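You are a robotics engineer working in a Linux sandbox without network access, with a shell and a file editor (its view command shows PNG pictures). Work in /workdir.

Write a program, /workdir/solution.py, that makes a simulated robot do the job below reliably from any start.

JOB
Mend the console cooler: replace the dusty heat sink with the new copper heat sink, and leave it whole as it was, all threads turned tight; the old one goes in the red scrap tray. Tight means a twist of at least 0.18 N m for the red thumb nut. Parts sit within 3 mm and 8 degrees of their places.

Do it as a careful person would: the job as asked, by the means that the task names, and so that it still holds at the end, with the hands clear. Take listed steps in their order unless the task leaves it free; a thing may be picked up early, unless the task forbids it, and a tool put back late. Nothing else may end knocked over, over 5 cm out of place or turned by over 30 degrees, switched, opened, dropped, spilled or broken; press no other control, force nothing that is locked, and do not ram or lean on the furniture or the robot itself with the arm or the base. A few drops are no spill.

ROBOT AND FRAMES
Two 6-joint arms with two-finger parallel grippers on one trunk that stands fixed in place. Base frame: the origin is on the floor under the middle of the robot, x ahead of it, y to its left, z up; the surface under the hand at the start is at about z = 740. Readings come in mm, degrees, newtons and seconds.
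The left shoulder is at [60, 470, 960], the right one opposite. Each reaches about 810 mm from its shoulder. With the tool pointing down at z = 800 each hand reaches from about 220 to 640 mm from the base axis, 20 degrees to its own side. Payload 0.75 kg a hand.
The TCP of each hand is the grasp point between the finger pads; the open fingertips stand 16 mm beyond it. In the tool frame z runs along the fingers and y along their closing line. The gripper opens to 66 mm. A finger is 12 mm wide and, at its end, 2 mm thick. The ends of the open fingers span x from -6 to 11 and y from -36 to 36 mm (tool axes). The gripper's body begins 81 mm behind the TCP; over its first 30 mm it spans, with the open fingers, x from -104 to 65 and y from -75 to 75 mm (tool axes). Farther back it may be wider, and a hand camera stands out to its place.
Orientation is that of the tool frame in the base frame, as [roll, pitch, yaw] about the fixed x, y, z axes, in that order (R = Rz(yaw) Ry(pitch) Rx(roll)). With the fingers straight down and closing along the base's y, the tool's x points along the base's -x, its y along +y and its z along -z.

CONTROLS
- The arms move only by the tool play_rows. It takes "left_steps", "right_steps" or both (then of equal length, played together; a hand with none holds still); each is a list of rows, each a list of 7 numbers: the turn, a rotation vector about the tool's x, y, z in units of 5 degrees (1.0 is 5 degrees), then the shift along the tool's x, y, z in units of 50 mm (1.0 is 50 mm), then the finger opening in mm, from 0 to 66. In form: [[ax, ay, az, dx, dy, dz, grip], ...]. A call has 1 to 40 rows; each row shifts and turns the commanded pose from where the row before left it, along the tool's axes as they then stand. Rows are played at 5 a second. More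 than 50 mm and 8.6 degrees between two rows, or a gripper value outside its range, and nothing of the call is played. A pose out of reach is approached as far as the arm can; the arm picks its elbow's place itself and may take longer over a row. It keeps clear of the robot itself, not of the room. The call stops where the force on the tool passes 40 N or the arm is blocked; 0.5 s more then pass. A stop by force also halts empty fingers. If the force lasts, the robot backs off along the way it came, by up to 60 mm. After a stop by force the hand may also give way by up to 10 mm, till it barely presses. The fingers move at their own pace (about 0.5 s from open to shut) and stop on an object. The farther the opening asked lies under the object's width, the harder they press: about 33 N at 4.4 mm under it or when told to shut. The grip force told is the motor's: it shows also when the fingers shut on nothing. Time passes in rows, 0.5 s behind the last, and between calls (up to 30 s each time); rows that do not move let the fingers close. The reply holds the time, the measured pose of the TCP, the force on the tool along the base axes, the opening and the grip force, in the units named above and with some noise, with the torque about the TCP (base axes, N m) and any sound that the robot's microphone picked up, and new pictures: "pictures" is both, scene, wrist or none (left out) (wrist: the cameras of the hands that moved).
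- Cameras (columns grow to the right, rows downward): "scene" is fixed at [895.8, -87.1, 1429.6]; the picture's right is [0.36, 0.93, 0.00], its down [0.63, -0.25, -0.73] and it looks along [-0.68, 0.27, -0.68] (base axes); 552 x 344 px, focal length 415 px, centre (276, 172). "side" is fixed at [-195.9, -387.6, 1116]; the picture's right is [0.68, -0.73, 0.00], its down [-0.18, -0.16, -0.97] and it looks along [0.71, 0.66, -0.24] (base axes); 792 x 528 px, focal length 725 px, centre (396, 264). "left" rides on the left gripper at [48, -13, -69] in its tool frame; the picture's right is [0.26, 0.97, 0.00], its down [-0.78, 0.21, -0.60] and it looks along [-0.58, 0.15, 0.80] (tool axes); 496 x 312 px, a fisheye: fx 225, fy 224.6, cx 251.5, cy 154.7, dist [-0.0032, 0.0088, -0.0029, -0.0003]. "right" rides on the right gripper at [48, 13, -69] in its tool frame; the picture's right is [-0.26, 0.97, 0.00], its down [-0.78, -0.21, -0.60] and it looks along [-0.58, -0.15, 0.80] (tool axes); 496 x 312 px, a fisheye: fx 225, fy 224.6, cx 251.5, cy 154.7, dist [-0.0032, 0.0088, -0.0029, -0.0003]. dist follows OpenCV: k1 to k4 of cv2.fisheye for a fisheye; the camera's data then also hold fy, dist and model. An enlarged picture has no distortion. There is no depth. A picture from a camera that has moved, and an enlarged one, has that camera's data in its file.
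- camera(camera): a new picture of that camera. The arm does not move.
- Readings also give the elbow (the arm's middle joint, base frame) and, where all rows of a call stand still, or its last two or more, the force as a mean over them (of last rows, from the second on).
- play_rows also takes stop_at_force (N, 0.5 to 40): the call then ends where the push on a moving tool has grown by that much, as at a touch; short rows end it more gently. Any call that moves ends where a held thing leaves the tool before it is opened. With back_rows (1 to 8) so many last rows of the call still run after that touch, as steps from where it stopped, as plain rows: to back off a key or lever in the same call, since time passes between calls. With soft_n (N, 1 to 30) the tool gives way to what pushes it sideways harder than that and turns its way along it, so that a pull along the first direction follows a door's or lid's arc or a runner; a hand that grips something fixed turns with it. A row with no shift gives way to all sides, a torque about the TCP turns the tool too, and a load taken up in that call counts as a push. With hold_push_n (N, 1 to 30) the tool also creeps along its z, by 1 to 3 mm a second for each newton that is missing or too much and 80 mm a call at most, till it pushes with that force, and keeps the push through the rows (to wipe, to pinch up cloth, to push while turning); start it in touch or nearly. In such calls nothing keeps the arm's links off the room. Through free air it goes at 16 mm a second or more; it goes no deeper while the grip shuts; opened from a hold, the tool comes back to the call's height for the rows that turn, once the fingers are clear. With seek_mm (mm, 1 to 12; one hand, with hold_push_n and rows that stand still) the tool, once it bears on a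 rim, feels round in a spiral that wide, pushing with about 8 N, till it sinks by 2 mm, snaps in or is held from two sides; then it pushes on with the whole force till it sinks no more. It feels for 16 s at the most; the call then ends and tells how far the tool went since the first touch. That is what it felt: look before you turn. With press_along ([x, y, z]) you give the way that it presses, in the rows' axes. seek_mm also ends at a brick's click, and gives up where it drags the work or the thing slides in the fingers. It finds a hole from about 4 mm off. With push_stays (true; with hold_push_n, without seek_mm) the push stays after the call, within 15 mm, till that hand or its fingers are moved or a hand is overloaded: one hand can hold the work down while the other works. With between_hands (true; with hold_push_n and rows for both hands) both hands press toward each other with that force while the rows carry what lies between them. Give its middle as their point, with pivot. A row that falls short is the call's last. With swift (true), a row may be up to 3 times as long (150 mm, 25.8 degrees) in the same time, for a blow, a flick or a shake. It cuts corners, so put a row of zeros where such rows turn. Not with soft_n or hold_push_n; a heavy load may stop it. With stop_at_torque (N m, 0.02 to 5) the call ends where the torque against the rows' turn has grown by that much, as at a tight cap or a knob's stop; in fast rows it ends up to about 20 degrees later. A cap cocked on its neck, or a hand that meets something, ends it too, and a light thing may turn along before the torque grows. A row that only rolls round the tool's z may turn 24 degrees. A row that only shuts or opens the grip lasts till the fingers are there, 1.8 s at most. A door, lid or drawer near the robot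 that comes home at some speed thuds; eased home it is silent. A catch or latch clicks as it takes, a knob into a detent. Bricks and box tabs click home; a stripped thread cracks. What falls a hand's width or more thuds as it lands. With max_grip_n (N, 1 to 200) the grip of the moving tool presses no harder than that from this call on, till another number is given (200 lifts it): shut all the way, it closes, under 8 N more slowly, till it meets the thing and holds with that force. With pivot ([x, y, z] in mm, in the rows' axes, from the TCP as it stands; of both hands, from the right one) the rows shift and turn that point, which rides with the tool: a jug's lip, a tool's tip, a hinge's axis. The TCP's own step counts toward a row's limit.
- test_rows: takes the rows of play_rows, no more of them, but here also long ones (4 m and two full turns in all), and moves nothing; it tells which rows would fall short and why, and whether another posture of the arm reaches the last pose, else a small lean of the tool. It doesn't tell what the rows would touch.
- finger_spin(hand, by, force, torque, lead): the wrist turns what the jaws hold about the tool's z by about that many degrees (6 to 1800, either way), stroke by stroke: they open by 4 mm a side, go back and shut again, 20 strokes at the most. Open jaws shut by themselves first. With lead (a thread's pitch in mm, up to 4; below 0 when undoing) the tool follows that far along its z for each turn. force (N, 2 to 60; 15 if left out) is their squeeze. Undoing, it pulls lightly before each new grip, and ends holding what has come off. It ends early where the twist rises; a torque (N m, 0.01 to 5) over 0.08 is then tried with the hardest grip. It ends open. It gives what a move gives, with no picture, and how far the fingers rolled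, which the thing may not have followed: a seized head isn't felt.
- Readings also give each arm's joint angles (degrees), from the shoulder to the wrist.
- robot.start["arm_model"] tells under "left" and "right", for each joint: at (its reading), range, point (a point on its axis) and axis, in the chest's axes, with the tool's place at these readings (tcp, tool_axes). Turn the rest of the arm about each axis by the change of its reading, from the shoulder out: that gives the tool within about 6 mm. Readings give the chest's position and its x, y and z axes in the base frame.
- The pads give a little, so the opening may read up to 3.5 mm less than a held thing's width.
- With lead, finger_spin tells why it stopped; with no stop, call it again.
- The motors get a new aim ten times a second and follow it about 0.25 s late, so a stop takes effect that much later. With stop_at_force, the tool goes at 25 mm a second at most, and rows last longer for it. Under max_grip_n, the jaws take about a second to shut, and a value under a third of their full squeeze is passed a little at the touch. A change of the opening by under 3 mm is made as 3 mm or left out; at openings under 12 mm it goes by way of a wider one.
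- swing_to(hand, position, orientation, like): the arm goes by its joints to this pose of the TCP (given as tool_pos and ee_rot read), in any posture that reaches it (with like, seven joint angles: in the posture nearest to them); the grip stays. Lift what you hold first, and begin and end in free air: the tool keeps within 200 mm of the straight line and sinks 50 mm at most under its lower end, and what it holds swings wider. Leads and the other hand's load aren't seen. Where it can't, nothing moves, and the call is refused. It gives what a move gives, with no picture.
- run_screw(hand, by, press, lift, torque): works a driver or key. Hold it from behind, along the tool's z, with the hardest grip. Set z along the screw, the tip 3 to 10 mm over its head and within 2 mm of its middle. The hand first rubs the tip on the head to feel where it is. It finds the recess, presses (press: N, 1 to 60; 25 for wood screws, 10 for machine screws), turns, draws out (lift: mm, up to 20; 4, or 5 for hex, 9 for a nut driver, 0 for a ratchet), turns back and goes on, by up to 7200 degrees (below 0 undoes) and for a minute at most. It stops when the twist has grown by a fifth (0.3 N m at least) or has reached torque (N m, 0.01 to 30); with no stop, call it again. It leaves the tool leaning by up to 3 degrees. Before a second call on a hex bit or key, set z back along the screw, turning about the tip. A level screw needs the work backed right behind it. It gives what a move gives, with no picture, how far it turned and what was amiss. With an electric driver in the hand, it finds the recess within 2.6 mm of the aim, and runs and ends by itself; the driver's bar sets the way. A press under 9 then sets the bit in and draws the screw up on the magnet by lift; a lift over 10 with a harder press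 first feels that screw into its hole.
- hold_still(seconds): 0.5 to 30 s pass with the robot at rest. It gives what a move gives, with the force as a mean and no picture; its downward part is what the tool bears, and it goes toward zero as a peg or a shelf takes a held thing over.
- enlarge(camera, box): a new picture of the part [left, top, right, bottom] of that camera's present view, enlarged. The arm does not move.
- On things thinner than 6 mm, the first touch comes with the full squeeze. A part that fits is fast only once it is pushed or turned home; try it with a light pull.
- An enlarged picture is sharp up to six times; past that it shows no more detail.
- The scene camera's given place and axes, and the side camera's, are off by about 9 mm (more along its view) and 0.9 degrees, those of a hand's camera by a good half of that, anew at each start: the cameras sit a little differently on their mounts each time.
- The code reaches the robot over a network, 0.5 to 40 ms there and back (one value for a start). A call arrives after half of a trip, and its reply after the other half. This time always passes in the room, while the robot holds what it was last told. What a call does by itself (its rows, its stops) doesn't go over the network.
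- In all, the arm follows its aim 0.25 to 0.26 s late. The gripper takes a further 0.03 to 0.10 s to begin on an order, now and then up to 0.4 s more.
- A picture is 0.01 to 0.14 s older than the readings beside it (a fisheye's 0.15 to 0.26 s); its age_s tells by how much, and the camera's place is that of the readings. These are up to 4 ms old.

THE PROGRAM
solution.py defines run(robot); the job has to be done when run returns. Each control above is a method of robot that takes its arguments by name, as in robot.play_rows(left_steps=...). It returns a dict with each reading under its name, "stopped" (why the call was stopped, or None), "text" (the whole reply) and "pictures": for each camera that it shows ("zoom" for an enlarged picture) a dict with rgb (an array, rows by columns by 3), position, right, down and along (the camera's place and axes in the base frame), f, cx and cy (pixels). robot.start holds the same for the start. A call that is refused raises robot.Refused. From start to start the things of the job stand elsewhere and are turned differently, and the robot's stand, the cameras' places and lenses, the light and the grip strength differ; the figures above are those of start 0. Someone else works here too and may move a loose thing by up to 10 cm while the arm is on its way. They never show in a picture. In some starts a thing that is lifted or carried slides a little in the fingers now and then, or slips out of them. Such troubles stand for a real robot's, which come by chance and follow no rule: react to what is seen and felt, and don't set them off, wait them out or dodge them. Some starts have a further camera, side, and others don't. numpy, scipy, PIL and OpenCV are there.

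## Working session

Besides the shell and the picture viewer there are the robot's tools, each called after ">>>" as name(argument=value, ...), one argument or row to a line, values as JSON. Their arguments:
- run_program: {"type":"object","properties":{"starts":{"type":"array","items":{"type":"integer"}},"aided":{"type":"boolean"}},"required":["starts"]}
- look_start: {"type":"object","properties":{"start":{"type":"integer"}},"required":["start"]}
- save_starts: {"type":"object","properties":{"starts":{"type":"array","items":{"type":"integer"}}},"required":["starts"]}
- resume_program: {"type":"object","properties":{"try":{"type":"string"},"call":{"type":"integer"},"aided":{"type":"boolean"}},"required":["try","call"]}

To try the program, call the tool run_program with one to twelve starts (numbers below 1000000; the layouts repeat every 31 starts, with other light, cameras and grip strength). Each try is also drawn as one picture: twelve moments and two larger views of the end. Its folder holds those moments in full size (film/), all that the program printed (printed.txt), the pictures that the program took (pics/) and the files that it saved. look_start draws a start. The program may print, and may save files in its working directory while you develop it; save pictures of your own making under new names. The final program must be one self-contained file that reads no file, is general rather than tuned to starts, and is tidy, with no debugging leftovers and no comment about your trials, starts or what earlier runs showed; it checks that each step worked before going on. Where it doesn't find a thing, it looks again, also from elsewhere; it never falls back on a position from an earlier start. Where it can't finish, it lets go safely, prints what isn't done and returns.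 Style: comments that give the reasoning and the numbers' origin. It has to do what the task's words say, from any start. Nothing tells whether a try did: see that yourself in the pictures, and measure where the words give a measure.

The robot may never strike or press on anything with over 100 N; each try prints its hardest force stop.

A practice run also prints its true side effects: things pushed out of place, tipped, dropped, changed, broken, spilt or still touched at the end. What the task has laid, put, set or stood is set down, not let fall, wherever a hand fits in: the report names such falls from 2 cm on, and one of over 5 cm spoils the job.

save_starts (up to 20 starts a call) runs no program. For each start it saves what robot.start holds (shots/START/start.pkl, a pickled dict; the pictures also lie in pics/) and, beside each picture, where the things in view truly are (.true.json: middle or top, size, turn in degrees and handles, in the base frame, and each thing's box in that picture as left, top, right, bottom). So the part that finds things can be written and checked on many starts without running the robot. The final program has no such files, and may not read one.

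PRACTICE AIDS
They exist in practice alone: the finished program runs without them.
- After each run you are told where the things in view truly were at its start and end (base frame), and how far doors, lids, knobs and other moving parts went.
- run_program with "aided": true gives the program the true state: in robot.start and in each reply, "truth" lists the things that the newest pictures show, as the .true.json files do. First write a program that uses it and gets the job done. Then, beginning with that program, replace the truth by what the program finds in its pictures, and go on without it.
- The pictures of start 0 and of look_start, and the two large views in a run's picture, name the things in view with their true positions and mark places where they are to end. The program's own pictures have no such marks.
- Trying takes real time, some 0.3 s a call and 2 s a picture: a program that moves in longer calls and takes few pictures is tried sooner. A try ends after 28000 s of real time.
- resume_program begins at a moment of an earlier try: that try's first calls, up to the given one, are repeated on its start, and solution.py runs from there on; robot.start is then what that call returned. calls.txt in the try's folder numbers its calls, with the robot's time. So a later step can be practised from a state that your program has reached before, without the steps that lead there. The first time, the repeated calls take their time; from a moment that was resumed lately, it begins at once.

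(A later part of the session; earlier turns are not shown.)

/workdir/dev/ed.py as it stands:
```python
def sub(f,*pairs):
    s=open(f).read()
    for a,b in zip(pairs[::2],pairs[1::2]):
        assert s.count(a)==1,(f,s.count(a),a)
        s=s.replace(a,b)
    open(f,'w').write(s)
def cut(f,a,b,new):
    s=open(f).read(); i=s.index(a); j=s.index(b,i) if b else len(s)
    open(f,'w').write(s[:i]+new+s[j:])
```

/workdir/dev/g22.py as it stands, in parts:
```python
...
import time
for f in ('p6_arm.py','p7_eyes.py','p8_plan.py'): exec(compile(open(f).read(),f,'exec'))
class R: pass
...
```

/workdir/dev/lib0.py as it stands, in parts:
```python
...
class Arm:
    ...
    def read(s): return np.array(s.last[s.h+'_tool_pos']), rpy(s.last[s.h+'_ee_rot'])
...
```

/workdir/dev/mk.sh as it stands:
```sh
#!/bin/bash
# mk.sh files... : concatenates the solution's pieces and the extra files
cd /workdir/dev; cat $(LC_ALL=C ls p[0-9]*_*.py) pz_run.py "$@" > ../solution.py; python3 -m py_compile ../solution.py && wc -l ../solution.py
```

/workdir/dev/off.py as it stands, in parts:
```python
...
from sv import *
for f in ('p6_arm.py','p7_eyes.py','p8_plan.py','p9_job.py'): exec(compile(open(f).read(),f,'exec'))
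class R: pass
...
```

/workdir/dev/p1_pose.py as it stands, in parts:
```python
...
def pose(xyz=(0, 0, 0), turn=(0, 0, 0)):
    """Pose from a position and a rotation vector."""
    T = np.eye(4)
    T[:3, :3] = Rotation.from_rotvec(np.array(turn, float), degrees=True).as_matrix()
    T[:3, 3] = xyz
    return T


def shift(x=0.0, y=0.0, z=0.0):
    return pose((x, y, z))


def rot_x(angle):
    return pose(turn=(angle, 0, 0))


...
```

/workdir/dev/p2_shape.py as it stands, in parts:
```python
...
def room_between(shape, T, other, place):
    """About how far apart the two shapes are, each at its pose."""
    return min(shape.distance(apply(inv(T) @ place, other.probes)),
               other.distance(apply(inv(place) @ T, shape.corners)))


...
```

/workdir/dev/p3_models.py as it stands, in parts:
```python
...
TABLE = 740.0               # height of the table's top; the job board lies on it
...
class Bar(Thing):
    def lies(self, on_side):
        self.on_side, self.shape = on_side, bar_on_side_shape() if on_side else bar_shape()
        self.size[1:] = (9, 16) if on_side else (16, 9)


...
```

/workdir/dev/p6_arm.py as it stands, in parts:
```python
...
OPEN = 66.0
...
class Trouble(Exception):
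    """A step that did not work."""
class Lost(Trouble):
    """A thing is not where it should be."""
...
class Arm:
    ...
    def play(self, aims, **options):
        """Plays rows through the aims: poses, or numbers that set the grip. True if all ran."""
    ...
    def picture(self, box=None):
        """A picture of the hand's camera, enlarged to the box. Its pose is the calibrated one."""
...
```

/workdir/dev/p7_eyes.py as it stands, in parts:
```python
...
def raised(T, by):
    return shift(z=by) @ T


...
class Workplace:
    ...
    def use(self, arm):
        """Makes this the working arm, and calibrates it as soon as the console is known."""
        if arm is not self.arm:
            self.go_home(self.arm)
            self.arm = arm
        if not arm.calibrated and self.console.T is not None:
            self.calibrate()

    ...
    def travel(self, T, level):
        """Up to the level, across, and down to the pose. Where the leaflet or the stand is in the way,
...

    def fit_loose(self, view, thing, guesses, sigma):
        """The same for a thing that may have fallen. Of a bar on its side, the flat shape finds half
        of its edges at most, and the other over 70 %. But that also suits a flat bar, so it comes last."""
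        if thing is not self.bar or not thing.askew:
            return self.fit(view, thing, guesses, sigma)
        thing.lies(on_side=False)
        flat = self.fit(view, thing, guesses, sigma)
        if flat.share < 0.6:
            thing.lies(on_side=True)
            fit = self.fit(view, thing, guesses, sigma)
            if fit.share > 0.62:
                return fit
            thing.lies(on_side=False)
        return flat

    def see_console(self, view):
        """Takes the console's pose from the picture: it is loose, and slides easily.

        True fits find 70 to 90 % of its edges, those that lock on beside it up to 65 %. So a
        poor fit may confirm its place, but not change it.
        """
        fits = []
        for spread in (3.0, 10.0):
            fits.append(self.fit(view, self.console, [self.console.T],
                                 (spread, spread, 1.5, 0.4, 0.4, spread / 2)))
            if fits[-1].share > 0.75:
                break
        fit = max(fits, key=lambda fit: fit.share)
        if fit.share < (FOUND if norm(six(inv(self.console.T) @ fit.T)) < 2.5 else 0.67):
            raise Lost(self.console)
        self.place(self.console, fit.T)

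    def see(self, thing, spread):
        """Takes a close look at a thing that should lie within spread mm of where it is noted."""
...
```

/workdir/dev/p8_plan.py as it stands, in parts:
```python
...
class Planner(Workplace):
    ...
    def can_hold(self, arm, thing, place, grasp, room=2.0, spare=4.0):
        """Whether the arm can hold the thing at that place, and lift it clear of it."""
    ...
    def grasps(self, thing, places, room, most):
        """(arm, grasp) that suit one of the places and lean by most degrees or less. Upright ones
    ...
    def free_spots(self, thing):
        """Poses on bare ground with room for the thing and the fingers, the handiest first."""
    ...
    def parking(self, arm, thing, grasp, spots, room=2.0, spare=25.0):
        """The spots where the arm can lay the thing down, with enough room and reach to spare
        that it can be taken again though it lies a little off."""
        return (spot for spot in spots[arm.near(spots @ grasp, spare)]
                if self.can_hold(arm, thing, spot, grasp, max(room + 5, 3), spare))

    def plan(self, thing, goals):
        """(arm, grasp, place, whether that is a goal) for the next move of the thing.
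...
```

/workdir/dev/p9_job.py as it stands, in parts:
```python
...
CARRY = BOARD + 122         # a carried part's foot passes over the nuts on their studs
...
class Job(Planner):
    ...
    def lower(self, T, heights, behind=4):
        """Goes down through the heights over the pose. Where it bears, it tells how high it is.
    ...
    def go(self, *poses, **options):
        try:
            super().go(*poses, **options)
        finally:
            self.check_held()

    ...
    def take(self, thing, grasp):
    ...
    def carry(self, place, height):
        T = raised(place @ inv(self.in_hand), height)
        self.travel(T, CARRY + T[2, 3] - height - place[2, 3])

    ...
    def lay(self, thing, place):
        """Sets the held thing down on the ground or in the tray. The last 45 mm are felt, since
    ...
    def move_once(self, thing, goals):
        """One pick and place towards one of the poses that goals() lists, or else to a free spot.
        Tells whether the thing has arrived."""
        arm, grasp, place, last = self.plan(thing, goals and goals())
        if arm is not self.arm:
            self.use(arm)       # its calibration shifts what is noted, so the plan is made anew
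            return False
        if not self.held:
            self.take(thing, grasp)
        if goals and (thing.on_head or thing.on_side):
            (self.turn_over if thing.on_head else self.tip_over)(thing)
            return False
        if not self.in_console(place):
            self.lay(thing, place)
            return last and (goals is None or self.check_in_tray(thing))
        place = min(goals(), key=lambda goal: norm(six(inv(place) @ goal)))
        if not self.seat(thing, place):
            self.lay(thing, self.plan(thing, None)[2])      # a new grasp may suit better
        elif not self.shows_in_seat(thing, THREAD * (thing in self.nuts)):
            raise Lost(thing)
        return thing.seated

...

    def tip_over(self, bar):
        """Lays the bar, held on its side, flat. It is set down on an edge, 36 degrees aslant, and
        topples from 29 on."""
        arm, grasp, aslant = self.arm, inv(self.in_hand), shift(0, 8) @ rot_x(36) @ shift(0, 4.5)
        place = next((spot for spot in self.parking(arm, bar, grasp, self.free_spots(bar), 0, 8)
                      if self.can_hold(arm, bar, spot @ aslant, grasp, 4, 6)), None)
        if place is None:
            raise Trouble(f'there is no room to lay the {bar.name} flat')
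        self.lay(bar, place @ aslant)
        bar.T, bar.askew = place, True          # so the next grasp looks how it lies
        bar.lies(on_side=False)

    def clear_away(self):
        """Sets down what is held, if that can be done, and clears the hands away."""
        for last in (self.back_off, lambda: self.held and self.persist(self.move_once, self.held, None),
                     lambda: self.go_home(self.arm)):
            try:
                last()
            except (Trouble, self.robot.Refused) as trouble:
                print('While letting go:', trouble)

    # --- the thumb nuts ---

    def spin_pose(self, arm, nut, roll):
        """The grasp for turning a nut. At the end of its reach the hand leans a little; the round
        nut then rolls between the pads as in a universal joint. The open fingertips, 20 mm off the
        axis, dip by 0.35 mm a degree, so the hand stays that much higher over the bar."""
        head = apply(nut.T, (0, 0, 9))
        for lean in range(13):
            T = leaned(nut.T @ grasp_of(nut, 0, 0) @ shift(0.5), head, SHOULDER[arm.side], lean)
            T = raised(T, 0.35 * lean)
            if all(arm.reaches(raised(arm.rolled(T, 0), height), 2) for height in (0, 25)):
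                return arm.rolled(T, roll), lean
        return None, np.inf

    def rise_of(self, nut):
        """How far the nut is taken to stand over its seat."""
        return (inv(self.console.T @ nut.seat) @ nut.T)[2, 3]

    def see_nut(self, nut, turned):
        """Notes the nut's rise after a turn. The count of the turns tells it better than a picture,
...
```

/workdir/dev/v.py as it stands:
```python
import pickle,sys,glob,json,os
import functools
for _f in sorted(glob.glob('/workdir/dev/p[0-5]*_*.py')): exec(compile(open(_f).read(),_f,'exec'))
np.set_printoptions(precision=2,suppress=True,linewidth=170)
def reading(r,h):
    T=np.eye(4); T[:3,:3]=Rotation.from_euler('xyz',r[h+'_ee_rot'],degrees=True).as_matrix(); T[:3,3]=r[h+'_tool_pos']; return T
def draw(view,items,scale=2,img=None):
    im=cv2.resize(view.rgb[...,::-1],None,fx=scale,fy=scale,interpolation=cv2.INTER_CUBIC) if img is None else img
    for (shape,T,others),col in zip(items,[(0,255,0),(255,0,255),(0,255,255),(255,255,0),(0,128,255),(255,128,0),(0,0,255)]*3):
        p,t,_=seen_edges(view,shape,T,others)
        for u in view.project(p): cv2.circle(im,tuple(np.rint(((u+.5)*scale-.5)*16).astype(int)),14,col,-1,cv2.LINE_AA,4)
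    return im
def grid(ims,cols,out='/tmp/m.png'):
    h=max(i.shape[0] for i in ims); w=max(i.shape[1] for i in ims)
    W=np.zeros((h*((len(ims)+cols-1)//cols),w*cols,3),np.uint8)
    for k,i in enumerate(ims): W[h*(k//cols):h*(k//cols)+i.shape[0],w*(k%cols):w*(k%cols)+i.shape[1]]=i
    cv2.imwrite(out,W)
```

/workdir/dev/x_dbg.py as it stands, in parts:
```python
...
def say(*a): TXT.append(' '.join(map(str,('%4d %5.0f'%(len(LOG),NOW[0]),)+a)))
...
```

```bash
cd /workdir/runs; for d in 059_*; do echo $d; grep -E 'DROP|FOUND|TIP' $d/log.txt | cut -c6-100 | paste - - | cut -c1-150; done
```

```text
059_start454
  441 DROP tilt 54 h 79	  457 FOUND [([603.0, 374.0, 744.0], -57, 180)] False
  485 DROP tilt 50 h 66	  501 FOUND [([628.0, 388.0, 744.0], -65, 180)] False
  532 DROP tilt 57 h 44	  549 FOUND [([550.0, 401.0, 782.0], 177, 124)] False
  603 DROP tilt 62 h 68	  626 FOUND [([498.0, 147.0, 809.0], -92, 119)] False
  663 DROP tilt 54 h 78	  680 FOUND [([547.0, 398.0, 809.0], 178, 126)] False
  715 DROP tilt 51 h 61	  743 FOUND [([498.0, 149.0, 803.0], -92, 130)] False
  819 DROP tilt 50 h 58	  836 FOUND [([572.0, 364.0, 744.0], -50, 180)] False
  865 DROP tilt 54 h 61	  883 FOUND [([554.0, 351.0, 744.0], -61, 180)] False
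  910 DROP tilt 45 h 62	  927 FOUND [([580.0, 365.0, 748.0], -60, 90)] True
  973 TIP OVER [ 2.8  0.  26. ]	  994 TIPPED [([577.0, 362.0, 747.0], -65, 156)] [571. 358. 740.]
 1070 DROP tilt 53 h 89	 1076 FOUND [([277.0, 373.0, 744.0], 95, 0)] False
 1149 DROP tilt 60 h 61	 1166 FOUND [([548.0, 407.0, 744.0], 177, 0)] False
 1202 DROP tilt 56 h 88	 1230 FOUND [([499.0, 147.0, 832.0], -92, 56)] False
059_start456
  458 DROP tilt 54 h 79	  475 FOUND [([527.0, 305.0, 744.0], -88, 0)] False
  504 DROP tilt 50 h 66	  521 FOUND [([514.0, 296.0, 744.0], -83, 0)] False
  559 DROP tilt 57 h 44	  590 FOUND [([536.0, 402.0, 744.0], -125, 180)] False
  628 DROP tilt 62 h 68	  642 FOUND [([495.0, 295.0, 744.0], -88, 0)] False
059_start459
  389 DROP tilt 54 h 79	  404 FOUND [([454.0, -293.0, 744.0], -142, 0)] False
  431 DROP tilt 50 h 66	  446 FOUND [([460.0, -296.0, 809.0], -133, 50)] False
  491 DROP tilt 54 h 78	  506 FOUND [([462.0, -299.0, 816.0], -133, 127)] False
  555 DROP tilt 45 h 62	  570 FOUND [([466.0, -303.0, 744.0], -169, 0)] False
  597 DROP tilt 53 h 89	  612 FOUND [([481.0, -311.0, 744.0], -116, 180)] False
  650 DROP tilt 56 h 88	  667 FOUND [([472.0, -312.0, 744.0], -141, 0)] False
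  694 DROP tilt 48 h 52	  710 FOUND [([447.0, -284.0, 744.0], -144, 0)] False
  762 DROP tilt 45 h 74	  778 FOUND [([488.0, -322.0, 744.0], -131, 0)] False
  817 DROP tilt 48 h 58	  833 FOUND [([453.0, -295.0, 744.0], -131, 0)] False
  875 DROP tilt 51 h 69	  891 FOUND [([437.0, -274.0, 744.0], -129, 180)] False
  918 DROP tilt 46 h 66	  934 FOUND [([479.0, -314.0, 744.0], -131, 0)] False
  960 DROP tilt 48 h 60	  976 FOUND [([459.0, -297.0, 744.0], -135, 0)] False
059_start461
  429 DROP tilt 54 h 79	  445 FOUND [([332.0, -333.0, 744.0], -178, 0)] False
```

```bash
cd /workdir/runs; cat ../dev/sv.py | head -30; echo; sed -n '/FOUND.*748/,/DROP tilt 53/p' 059_start454/log.txt | cut -c1-170 | head -48; echo; grep -E 'TEXT|RECOVER' 059_start459/log.txt | cut -c1-100 | head -12; echo; tail -22 059_start461/log.txt | grep -v '^ *File\|^    ' | cut -c1-140 | head -8
```

```text
"sv.py run cols size pics... : the logged pictures with their fits"
import functools
from v import *
def load(run):
    d=pickle.load(open(sorted(glob.glob('/workdir/runs/'+run+'*'))[0]+'/log.pkl','rb'))
    return d
def pic(d,k):
    p=dict(d['pics'][k][1]); p['rgb']=cv2.imdecode(p['rgb'],1); return p
def render(d,k,size,fits=True):
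    p=pic(d,k); im=np.clip((p['rgb'][...,::-1]/245.)**.7*255,0,255).astype(np.uint8); sc=size/im.shape[1]
    im=cv2.resize(im,None,fx=sc,fy=sc,interpolation=cv2.INTER_AREA if sc<1 else cv2.INTER_CUBIC); txt='p%d c%d'%(k,d['pics'][k][0])
    for f,col in zip([f for f in d['fits'] if f['pic']==k and fits],[(0,255,0),(255,0,255),(0,255,255),(255,255,0)]*3):
        for u in f['px'][::2]: cv2.circle(im,tuple(np.rint(((u+.5)*sc-.5)*16).astype(int)),11,col,-1,cv2.LINE_AA,4)
        txt+=' %s %.2f'%(f['name'].split()[0][:4]+f['name'].split()[-1][:3],f['share'])
    cv2.putText(im,txt,(4,14),0,.45,(0,255,255),1,cv2.LINE_AA); return im
if __name__=='__main__':
    d=load(sys.argv[1])
    grid([render(d,int(k.rstrip('n')),int(sys.argv[3]),k[-1]!='n') for k in sys.argv[4:]],int(sys.argv[2]))

 602   927 FOUND [([580.0, 365.0, 748.0], -60, 90)] True
 602   927 STEP in 8
 602   927   plan clamp bar left lean 0 [368.  26. 830.] -93 True
 606   932   fit p87 clamp bar 0.34 215 moved [ 1.4  4.4 -0.3  0.1 -2.4  0.2]
 606   932   fit p87 clamp bar 0.71 181 moved [-4.1  0.2 -2.7  0.   9.3  1.8]
 609   935   fit p88 clamp bar 0.28 213 moved [ 0.6 -1.1  0.3 -0.  -2.5 -0.3]
 609   935   fit p88 clamp bar 0.54 174 moved [-3.4  0.4  0.4  0.   3.3  1.3]
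 609   935 RECOVER the clamp bar is not where it was | console 353 28 801 y-92 t0; copper 425 -172 768 y124 t0; collar 358 28 813 y-92 t0; fan 358 28 822 y-93 t0; bar 580
 610   937   lift miss [-0.5  0.3 -3. ] [2.9, 0.0, -6.0] 24.6
 615   944   cand p89 clamp bar [('0.42', 576, 366), ('0.22', 568, 379), ('0.21', 561, 363), ('0.21', 585, 351), ('0.21', 591, 367)]
 617   952   fit p90 clamp bar 0.34 251 moved [-1.   2.8  6.1  0.1  5.7  0.2]
 617   952   fit p90 clamp bar 0.66 228 moved [-1.3 -0.8  0.1 -0.6  3.5  0.7]
 617   952   plan clamp bar left lean 0 [368.  26. 830.] -93 True
 621   958   fit p91 clamp bar 0.35 251 moved [ 6.2  5.1 -3.7  0.   2.1  0.4]
 621   958   fit p91 clamp bar 0.71 203 moved [ 2.7  0.4 -1.5  0.1  7.7  1.7]
 624   960   fit p92 clamp bar 0.31 219 moved [ 3.7  2.2  1.3  0.  -2.8 -0.4]
 624   960   fit p92 clamp bar 0.66 201 moved [ 1.2 -0.1  0.4 -0.   1.5  0.5]
 628   964   lower None 2:3.1(1.5,0.8)3 0:-0.6(0.1,0.6)3
 632   969   grip 8.0 21.6 [-1.8, -0.3, -0.1] [583.5 358.1 763.4]
 633   970   lift miss [-0.3 -0.5 -0.6] [12.4, -2.9, -6.7] 8.0
 634   971   lift miss [-1.4 -0.  -1.4] [14.9, -4.4, -6.8] 8.0
 635   972   lift miss [-1.6  0.6 -1.2] [0.4, 0.7, -6.1] 8.0
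 636   973   lift miss [-0.7  0.2 -1.4] [0.4, -0.5, -6.8] 8.0
 636   973 TIP OVER [ 2.8  0.  26. ]
 640   979   held p93 clamp bar 0.67 82 moved [ 0.4  0.3 -1.   0.1 -4.1  1.5]
 646   985   lower None 37:36.3(0.2,-0.1)4 29:29.1(0.2,1.8)3 21:19.8(-1.5,0.5)4 13:13.8(1.2,-1.2)4 5:5.6(0.5,-1.1)3
 651   990   lower -1.0 2:2.7(0.7,-1.1)4 -1:0.5(1.2,-1.1)6 -4:-0.9(1.4,-0.5)7 -7:-1.0(4.1,-0.2)9 -10:-0.8(4.4,-0.3)1
 655   994 TIPPED [([577.0, 362.0, 747.0], -65, 156)] [571. 358. 740.]
 655   994   plan clamp bar left lean 0 [368.  26. 830.] -93 True
 659   999   fit p95 clamp bar 0.84 213 moved [-3.1  8.5  0.2 -0.2 -1.5 -0.8]
 662  1002   fit p96 clamp bar 0.89 192 moved [-0.   0.1  0.7  0.1 -1.1  0.2]
 666  1006   lower None 2:3.4(-0.3,0.6)4 0:-0.1(0.2,-1.0)3
 669  1009   grip 15.1 19.9 [5.0, -1.1, -0.2] [579.2 362.2 758.5]
 670  1010   lift miss [-1.8  0.4 -1.3] [3.2, -0.6, -3.4] 15.1
 671  1011   lift miss [-0.6  0.4 -2.1] [16.5, -3.3, -6.1] 15.1
 672  1012   lift miss [-0.  -0.3 -1.5] [5.0, -1.2, -6.3] 15.1
 673  1014   lift miss [0.9 0.5 0.3] [7.4, -0.7, -6.4] 15.1
 677  1020   held p97 clamp bar 0.86 147 moved [-0.3 -0.2 -1.1 -0.2 -0.5  0. ]
 677  1020   fit p97 console 0.42 329 moved [-2.  -1.4  0.4  0.1 -0.1  2. ]
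 677  1020   fit p97 console 0.81 397 moved [ -2.1 -12.2  -0.1  -0.1  -0.    1.8]
 692  1035   lower -0.9 21:21.8(-0.1,-1.5)3 19:17.1(0.2,-0.5)2 17:16.9(-0.0,-0.5)2 15:11.6(-0.0,0.1)-1 13:12.1(-0.7,-0.6)-4 7:7.1(0.6,-0.8)5 3:1.3(0.8,-0.6)3 1:1.1(-0.7,0
 696  1038   fit p98 console 0.87 405 moved [-0.   0.1  0.3  0.2  0.  -0. ]
 696  1038   fit p98 clamp bar 0.71 214 moved [ 1.  -0.  -0.6  0.  -0.3  0.1]
 696  1038 STEP drop 9
 696  1038   plan clamp bar left lean 0 [501. 128. 740.] -91 True
 701  1043   fit p99 console 0.87 397 moved [ 0.  -0.2 -0.2 -0.1 -0.   0.1]
 705  1047   lower None 2:2.0(0.4,0.2)4 0:-0.9(0.5,0.2)3
 708  1050   grip 15.1 18.5 [-0.2, -0.7, 0.5] [355.9  26.5 845.6]

 255   389 RECOVER the clamp bar is not where it was | console 351 -133 801 y-138 t0; copper 244 -44
 285   431 RECOVER the clamp bar is not where it was | console 351 -133 801 y-138 t0; copper 244 -44
 314   476    TEXT None ['right hand out of reach, approached as far as the arm can: row 36 (row 36:
 315   476    TEXT None ['right hand out of reach, approached as far as the arm can: row 1 (row 1: j
 316   477 RECOVER the right arm fell short | console 351 -133 801 y-138 t0; copper 244 -445 768 y14
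 318   480    TEXT None ['right hand out of reach, approached as far as the arm can: row 3 (row 3: j
 319   481 RECOVER the right arm fell short | console 351 -133 801 y-138 t0; copper 244 -445 768 y14
 323   491 RECOVER the clamp bar is not where it was | console 351 -133 801 y-138 t0; copper 244 -44
 351   535    TEXT None ['right hand out of reach, approached as far as the arm can: row 39 (row 39:
 352   536    TEXT None ['right hand out of reach, approached as far as the arm can: row 1 (row 1: j
 353   536 RECOVER the right arm fell short | console 351 -133 801 y-138 t0; copper 244 -445 768 y14
 355   539    TEXT None ['right hand out of reach, approached as far as the arm can: row 3 (row 3: j

 343   529   plan clamp bar right lean 0 [ 323. -277.  752.] 1 True
 347   534   fit p57 clamp bar 0.87 252 moved [-0.  -0.9  1.   1.3 -1.   0.1]
 347   534 RECOVER the clamp bar cannot be gripped as planned | console 343 -25 801 y-94 t0; copper 445 -221 768 y-3 t0; collar 348 -26 813 
 348   536   lift miss [ 0.1 -0.1 -1.9] [-0.2, 1.3, -6.1] 66.0
 349   538 Traceback (most recent call last):
<run_path>.Lost: the clamp bar is not where it was
```

View /workdir/runs/059_start459/film.png

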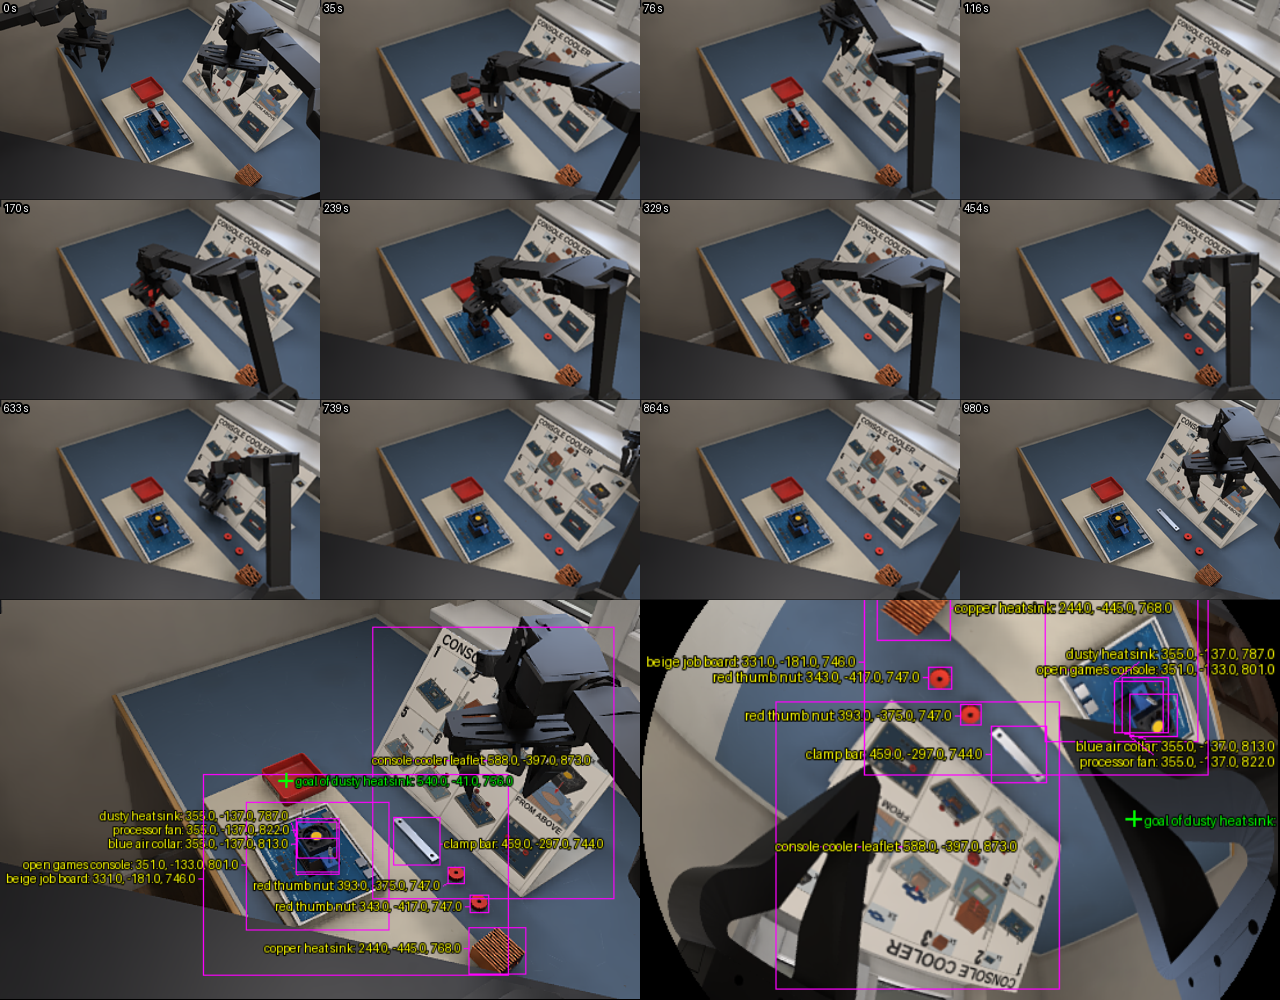

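```bash
cd /workdir/dev; python3 - <<'E'
exec(open('ed.py').read())
cut('p7_eyes.py','    def fit_loose(','    def see_console(','''    def fit_loose(self, view, thing, guesses, sigma):
        """The same for a thing that may have fallen. Of a bar on its side, the flat shape finds half
        of its edges at most, the other a quarter more. That one also suits a flat bar, so it comes last."""
        if thing is not self.bar or not thing.askew:
            return self.fit(view, thing, guesses, sigma)
        thing.lies(on_side=False)
        flat = self.fit(view, thing, guesses, sigma)
        if flat.share < 0.6:
            thing.lies(on_side=True)
            fit = self.fit(view, thing, guesses, sigma)
            if fit.share > max(flat.share + 0.18, thing.least):
                return fit
            thing.lies(on_side=False)
        return flat

''')
cut('p9_job.py','    def tip_over(','    def clear_away(','''    def tip_over(self, bar):
        """Lays the bar, held on its side, flat: it topples from 29 degrees on, so it is set down
        on an edge at 36. The leaning wrist needs room on its way there too."""
        def suits(spot):
            return all(self.can_hold(arm, bar, raised(spot, height) @ aslant, grasp, room, 6)
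                       for height, room in ((0, 4), (CARRY - TABLE, 30)))

        arm, grasp, aslant = self.arm, inv(self.in_hand), shift(0, 8) @ rot_x(36) @ shift(0, 4.5)
        place = next(filter(suits, self.parking(arm, bar, grasp, self.free_spots(bar), 0, 8)), None)
        if place is None:
            raise Trouble(f'there is no room to lay the {bar.name} flat')
        self.lay(bar, place @ aslant)
        bar.T, bar.askew = place, True          # so the next grasp looks how it lies
        bar.lies(on_side=False)

    def drag_clear(self, bar):
        """A bar that has come to lie along a step or a wall leaves a finger no room. It is then drawn
        aside by the shut fingertips, which press on its top with about 7 N. Tells whether it was."""
        if any(self.grasps(bar, [bar.T], 0.0, 24)):
            return False
        for aside in (shift(0, 20), shift(0, -20)):
            if any(room_between(bar.shape, raised(bar.T @ aside, 4), other.shape, other.T) < 0
                   for other in self.things if other is not bar):
                continue
            for arm, grasp in self.grasps(bar, [bar.T @ aside], 0.0, 24):
                self.use(arm)
                arm.grip = OPEN
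                self.travel(bar.T @ raised(grasp, 50), CARRY + 19)
                self.see(bar, 6.0)
                arm.grip, touch = 0.0, raised(grasp, bar.size[2] - bar.tips)
                self.go(bar.T @ raised(touch, 12), step=6)
                over = self.lower(bar.T @ touch, range(6, -11, -2))
                if over is None:
                    raise Lost(bar)
                touch, start, bar.T = raised(touch, over - 2.5), bar.T, bar.T @ aside
                self.go(start @ touch, bar.T @ touch, step=2, free=False)
                self.go(raised(arm.tool, 25), step=6)
                return True
        return False

''')
sub('p9_job.py','''        arm, grasp, place, last = self.plan(thing, goals and goals())
''','''        if thing is self.bar and thing.askew and self.drag_clear(thing):
            return False
        arm, grasp, place, last = self.plan(thing, goals and goals())
''')
E
awk 'length>109' p[0-9]*_*.py
cat > x_edge.py <<'E'

# ---- development only: the bar is let down beside the board's edge or the console ----
_st=Job.steps; RND=np.random.default_rng(1); _dr=Job.drag_clear
def bar_truth():
    t=TRUTH.get('now') or []; t=t['things'] if isinstance(t,dict) else t
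    return [(np.round(x['centre']).tolist(),round(x['yaw']),round(x['tilt'])) for x in t if 'clamp' in x['name']]
DROPPED=[False]
def drop(W,kind):
    if DROPPED[0]: DROPPED[0]=False; say('FOUND',bar_truth(),W.bar.on_side); return True
    b=W.bar
    arm,grasp,place,last=W.plan(b,None)
    if arm is not W.arm: W.use(arm); return False
    if not W.held: W.take(b,grasp)
    g=inv(W.in_hand); gap=RND.uniform(2,7)
    if kind==0: c=[(W.board.T@pose((x,128+gap,13),(0,0,t))) for x in range(-240,241,30) for t in (0,180)]+[W.board.T@pose((s*(318+gap),y,13),(0,0,t)) for s in (1,-1) for y in (-50,0,50) for t in (90,270)]
    else: c=[W.console.T@pose((s*(116+gap),y,22),(0,0,t)) for s in (1,-1) for y in (-20,0,20) for t in (90,270)]
    c=[c[i] for i in RND.permutation(len(c))]
    place=next((s for s in c if W.can_hold(arm,b,s,g,-1.5,20) and all(room_between(b.shape,raised(s,-8),o.shape,o.T)>25 for o in (W.tray,W.copper,*W.nuts))),None)
    if place is None: say('NO DROP'); W.lay(b,W.plan(b,None)[2]); return True
    W.carry(place,20); W.go(raised(place@g,1),step=3); W.held=None; b.T=place; arm.play([30,30]); W.go(raised(arm.tool,30),step=8)
    say('DROP kind %d gap %.0f'%(kind,gap)); DROPPED[0]=True; raise Lost(b)
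def st_(W):
    s=_st(W)[:3]
    for k in range(5): s+=[('drop %d'%k,drop,W,k%2),('in %d'%k,W.fit_part,W.bar)]
    return s
Job.steps=st_
def dr_(W,b):
    t=bar_truth(); r=_dr(W,b)
    if r: W.arm.picture((100,0,400,300)); say('DRAGGED',t,bar_truth(),b.T[:3,3].round())
    return r
Job.drag_clear=dr_
E
./mk.sh x_dbg.py x_edge.py e9.py; python3 - <<'E'
import re
for r in ('059_start454','059_start459'):
    L=open(f'/workdir/runs/{r}/log.txt').read().split('\n')
    for i,l in enumerate(L):
        m=re.search(r'FOUND.*744.0\], -?\d+, (\d+)\)',l)
        if m: print(r[-3:],m[1],[x.split()[3] for x in L[i:i+8] if 'fit p' in x and 'clamp' in x][:2],end='; ')
E
```

```text
2233 ../solution.py
454 180 ['p47', 'p48']; 454 180 ['p51', 'p52']; 454 180 ['p79', 'p80']; 454 180 ['p83', 'p84']; 454 0 ['p100', 'p100']; 454 0 ['p109', 'p110']; 459 0 ['p41', 'p42']; 459 0 ['p53', 'p54']; 459 180 ['p57', 'p58']; 459 0 ['p61', 'p62']; 459 0 ['p65', 'p66']; 459 0 ['p69', 'p70']; 459 0 ['p73', 'p74']; 459 180 ['p77', 'p78']; 459 0 ['p81', 'p82']; 459 0 []; 
```

```bash
cd /workdir/dev; python3 sv.py 059_start459 4 360 54n 62n 58n 78n
```

```text
(no output)
```

View /tmp/m.png

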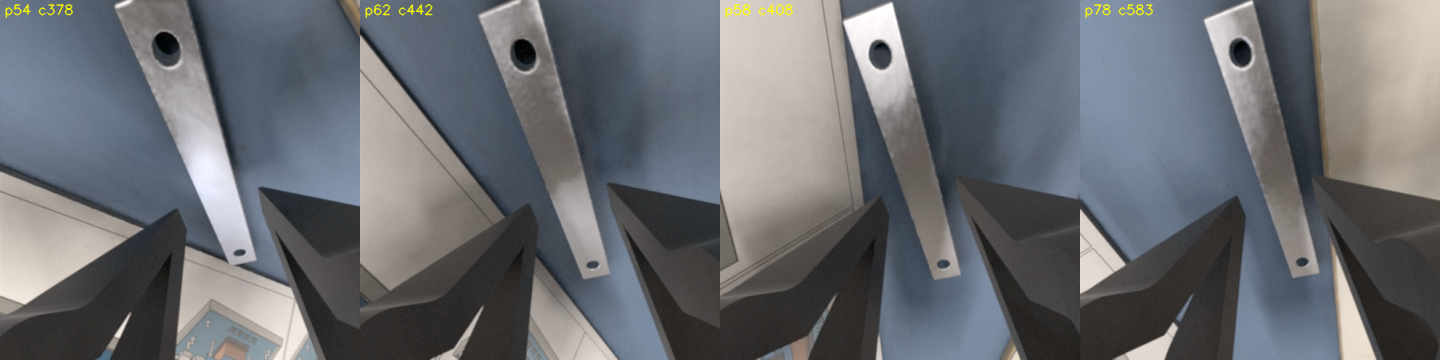

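>>> run_program(
  starts=[456,460,461,462],
  aided=true,
)

```text
start 456: the program ran to its end; ended at 965 s after 697 calls; force stops 0; side effects: none; picture: runs/060_start456/film.png
truly, at the start (base frame, mm): open games console middle [357.0, 28.0, 801.0], turned -87.0 degrees; copper heat sink middle [464.0, -182.0, 768.0], turned 62.0 degrees; blue air collar middle [362.0, 28.0, 813.0], turned -87.0 degrees; processor fan middle [362.0, 28.0, 822.0], turned -87.0 degrees; clamp bar middle [362.0, 28.0, 834.0], turned -87.0 degrees; red thumb nut middle [359.0, 76.0, 846.0], turned -87.0 degrees; red thumb nut middle [365.0, -20.0, 846.0], turned -87.0 degrees; dusty heat sink middle [362.0, 28.0, 787.0], turned -87.0 degrees; scrap tray top [420.0, 281.0, 756.0], turned -89.0 degrees; red scrap tray middle [420.0, 281.0, 766.0], turned -89.0 degrees; beige job board middle [367.0, 36.0, 746.0], turned -89.0 degrees; console cooler leaflet middle [663.0, 105.0, 873.0], turned -93.0 degrees
truly, at the end (base frame, mm): open games console middle [357.0, 27.0, 801.0], turned -87.0 degrees; copper heat sink middle [464.0, -182.0, 768.0], turned 62.0 degrees; blue air collar middle [363.0, 27.0, 813.0], turned -87.0 degrees; processor fan middle [362.0, 26.0, 822.0], turned -87.0 degrees; clamp bar middle [362.0, 27.0, 834.0], turned -87.0 degrees; red thumb nut middle [390.0, 191.0, 759.0], turned 67.0 degrees; red thumb nut middle [380.0, -129.0, 759.0], turned -96.0 degrees; dusty heat sink middle [362.0, 27.0, 787.0], turned -87.0 degrees; scrap tray top [420.0, 281.0, 756.0], turned -89.0 degrees; red scrap tray middle [420.0, 281.0, 766.0], turned -89.0 degrees
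Trying again: the clamp bar is not where it was
Trying again: the clamp bar is not where it was
Trying again: the clamp bar is not where it was
done
cpu 93.03067635400001

start 460: the program ran to its end; ended at 566 s after 347 calls; force stops 0; side effects: none; picture: runs/060_start460/film.png
truly, at the start (base frame, mm): open games console middle [361.0, 71.0, 801.0], turned -84.0 degrees; copper heat sink middle [471.0, -107.0, 768.0], turned -14.0 degrees; blue air collar middle [366.0, 72.0, 813.0], turned -84.0 degrees; processor fan middle [366.0, 72.0, 822.0], turned -84.0 degrees; clamp bar middle [366.0, 72.0, 834.0], turned -84.0 degrees; red thumb nut middle [361.0, 120.0, 846.0], turned -84.0 degrees; red thumb nut middle [370.0, 24.0, 846.0], turned -84.0 degrees; dusty heat sink middle [366.0, 72.0, 787.0], turned -84.0 degrees; scrap tray top [449.0, 330.0, 756.0], turned -92.0 degrees; beige job board middle [384.0, 87.0, 746.0], turned -92.0 degrees; red scrap tray middle [449.0, 330.0, 766.0], turned -92.0 degrees; console cooler leaflet middle [688.0, 43.0, 873.0], turned -73.0 degrees
truly, at the end (base frame, mm): open games console middle [359.0, 73.0, 801.0], turned -84.0 degrees; copper heat sink middle [471.0, -107.0, 768.0], turned -14.0 degrees; blue air collar middle [364.0, 74.0, 813.0], turned -84.0 degrees; processor fan middle [364.0, 74.0, 822.0], turned -84.0 degrees; clamp bar middle [515.0, 141.0, 744.0], turned -92.0 degrees; red thumb nut middle [452.0, 446.0, 747.0], turned 139.0 degrees; red thumb nut middle [354.0, 361.0, 759.0], turned 57.0 degrees; dusty heat sink middle [364.0, 74.0, 787.0], turned -84.0 degrees; scrap tray top [449.0, 330.0, 756.0], turned -92.0 degrees; beige job board middle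 [384.0, 87.0, 746.0], turned -92.0 degrees; red scrap tray middle [449.0, 330.0, 766.0], turned -92.0 degrees; console cooler leaflet middle [688.0, 43.0, 873.0], turned -73.0 degrees
Trying again: the clamp bar is not where it was
Trying again: the clamp bar is not where it was
Trying again: the clamp bar is not where it was
Trying again: the clamp bar is not where it was
Trying again: the clamp bar is not where it was
Trying again: the clamp bar is not where it was
Trying again: the clamp bar is not where it was
Trying again: the clamp bar is not where it was
Trying again: the clamp bar is not where it was
Trying again: the clamp bar is not where it was
in 0
say('  plan',t.name,o[0].side,'lean %.0f'%(180-tilt_of(o[1])),o[2][:3,3].round(),'%.0f'%yaw_of(o[2]),o[3]); return o
  File "solution.py", line 1506, in plan
    raise Trouble(f'there is no place for the {thing.name}') if self.held else Lost(thing)
<run_path>.Lost: the clamp bar is not where it was

cpu 135.443793769

start 461: the program ran to its end; ended at 784 s after 512 calls; force stops 1, the hardest at 55 N; side effects: none; picture: runs/060_start461/film.png
truly, at the start (base frame, mm): open games console middle [344.0, -25.0, 801.0], turned -94.0 degrees; copper heat sink middle [445.0, -221.0, 768.0], turned -3.0 degrees; blue air collar middle [349.0, -25.0, 813.0], turned -94.0 degrees; processor fan middle [349.0, -25.0, 822.0], turned -94.0 degrees; clamp bar middle [349.0, -25.0, 834.0], turned -94.0 degrees; red thumb nut middle [352.0, 23.0, 846.0], turned -94.0 degrees; red thumb nut middle [345.0, -73.0, 846.0], turned -94.0 degrees; dusty heat sink middle [349.0, -25.0, 787.0], turned -94.0 degrees; scrap tray top [398.0, 238.0, 756.0], turned -89.0 degrees; beige job board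 middle [348.0, -8.0, 746.0], turned -89.0 degrees; red scrap tray middle [398.0, 238.0, 766.0], turned -89.0 degrees; console cooler leaflet middle [643.0, -23.0, 873.0], turned -89.0 degrees
truly, at the end (base frame, mm): open games console middle [339.0, -47.0, 801.0], turned -94.0 degrees; copper heat sink middle [445.0, -221.0, 768.0], turned -3.0 degrees; blue air collar middle [344.0, -47.0, 813.0], turned -93.0 degrees; processor fan middle [344.0, -48.0, 822.0], turned -93.0 degrees; clamp bar middle [364.0, -162.0, 760.0], turned -4.0 degrees; red thumb nut middle [377.0, 133.0, 759.0], turned 84.0 degrees; red thumb nut middle [479.0, -362.0, 747.0], turned 44.0 degrees; dusty heat sink middle [345.0, -47.0, 787.0], turned -94.0 degrees; scrap tray top [398.0, 238.0, 756.0], turned -89.0 degrees; beige job board middle [349.0, -8.0, 746.0], turned -89.0 degrees; console cooler leaflet middle [643.0, -23.0, 873.0], turned -89.0 degrees; red scrap tray middle [398.0, 238.0, 766.0], turned -89.0 degrees
Trying again: the clamp bar is not where it was
Trying again: the clamp bar is not where it was
Trying again: the clamp bar is not where it was
Trying again: the clamp bar is not where it was
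Trying again: the clamp bar is not where it was
Trying again: the clamp bar is not where it was
Trying again: the clamp bar is not where it was
Trying again: the clamp bar cannot be gripped as planned
Trying again: the clamp bar is not where it was
in 1
^^^^^^^^^^^^^^^^^^^^^^^^^
  File "solution.py", line 1735, in move_once
    self.take(thing, grasp)
    ~~~~~~~~~^^^^^^^^^^^^^^
  File "solution.py", line 1593, in take
    raise Trouble(f'the {thing.name} cannot be gripped as planned')
<run_path>.Trouble: the clamp bar cannot be gripped as planned

cpu 111.720260918

start 462: the program ran to its end; ended at 868 s after 662 calls; force stops 0; side effects: none; picture: runs/060_start462/film.png
truly, at the start (base frame, mm): open games console middle [371.0, 30.0, 801.0], turned -94.0 degrees; copper heat sink middle [500.0, -134.0, 768.0], turned 157.0 degrees; blue air collar middle [376.0, 29.0, 813.0], turned -94.0 degrees; processor fan middle [376.0, 29.0, 822.0], turned -94.0 degrees; clamp bar middle [376.0, 29.0, 834.0], turned -94.0 degrees; red thumb nut middle [379.0, 77.0, 846.0], turned -94.0 degrees; red thumb nut middle [373.0, -18.0, 846.0], turned -94.0 degrees; dusty heat sink middle [376.0, 29.0, 787.0], turned -94.0 degrees; scrap tray top [424.0, 274.0, 756.0], turned -86.0 degrees; red scrap tray middle [424.0, 274.0, 766.0], turned -86.0 degrees; beige job board middle [388.0, 26.0, 746.0], turned -86.0 degrees; console cooler leaflet middle [680.0, 95.0, 873.0], turned -95.0 degrees
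truly, at the end (base frame, mm): open games console middle [371.0, 29.0, 801.0], turned -94.0 degrees; copper heat sink middle [500.0, -134.0, 768.0], turned 157.0 degrees; blue air collar middle [376.0, 28.0, 813.0], turned -94.0 degrees; processor fan middle [376.0, 28.0, 822.0], turned -94.0 degrees; clamp bar middle [377.0, 29.0, 834.0], turned -94.0 degrees; red thumb nut middle [433.0, 185.0, 759.0], turned 75.0 degrees; red thumb nut middle [328.0, -129.0, 759.0], turned 66.0 degrees; dusty heat sink middle [376.0, 29.0, 787.0], turned -94.0 degrees; scrap tray top [424.0, 274.0, 756.0], turned -86.0 degrees; red scrap tray middle [424.0, 274.0, 766.0], turned -86.0 degrees
done
cpu 75.01838555
```

```bash
cd /workdir/runs; for d in 060_*; do echo $d; grep -E 'DROP|FOUND|TIP|DRAG' $d/log.txt | cut -c6-130; done
```

```text
060_start456
  471 DROP kind 0 gap 5
  491 FOUND [([497.0, 98.0, 744.0], 92, 0)] False
  513 DRAGGED [([497.0, 98.0, 744.0], 92, 0)] [([509.0, 97.0, 744.0], 91, 0)] [517. 103. 739.]
  575 NO DROP
  667 DROP kind 0 gap 6
  687 FOUND [([502.0, 99.0, 744.0], 91, 0)] False
  710 DRAGGED [([502.0, 99.0, 744.0], 91, 0)] [([518.0, 95.0, 744.0], 90, 0)] [523. 103. 740.]
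  774 NO DROP
  869 DROP kind 0 gap 6
  889 FOUND [([503.0, 100.0, 744.0], 85, 0)] False
  910 DRAGGED [([503.0, 100.0, 744.0], 85, 0)] [([517.0, 95.0, 744.0], 85, 0)] [523. 102. 739.]
060_start460
  432 DROP kind 0 gap 5
  450 FOUND [([515.0, 141.0, 744.0], -92, 0)] False
060_start461
  434 DROP kind 0 gap 5
  454 FOUND [([484.0, -96.0, 744.0], 95, 0)] False
  476 DRAGGED [([484.0, -96.0, 744.0], 95, 0)] [([495.0, -92.0, 744.0], 96, 0)] [496. -93. 738.]
  554 DROP kind 1 gap 6
  573 FOUND [([363.0, -145.0, 756.0], -3, 0)] False
  592 DRAGGED [([363.0, -145.0, 756.0], -3, 0)] [([363.0, -146.0, 756.0], -3, 0)] [ 354. -163.  751.]
  666 DRAGGED [([363.0, -146.0, 756.0], -3, 0)] [([363.0, -171.0, 756.0], -4, 0)] [ 354. -163.  751.]
060_start462
  464 NO DROP
  546 NO DROP
  628 NO DROP
  713 NO DROP
  798 NO DROP
```

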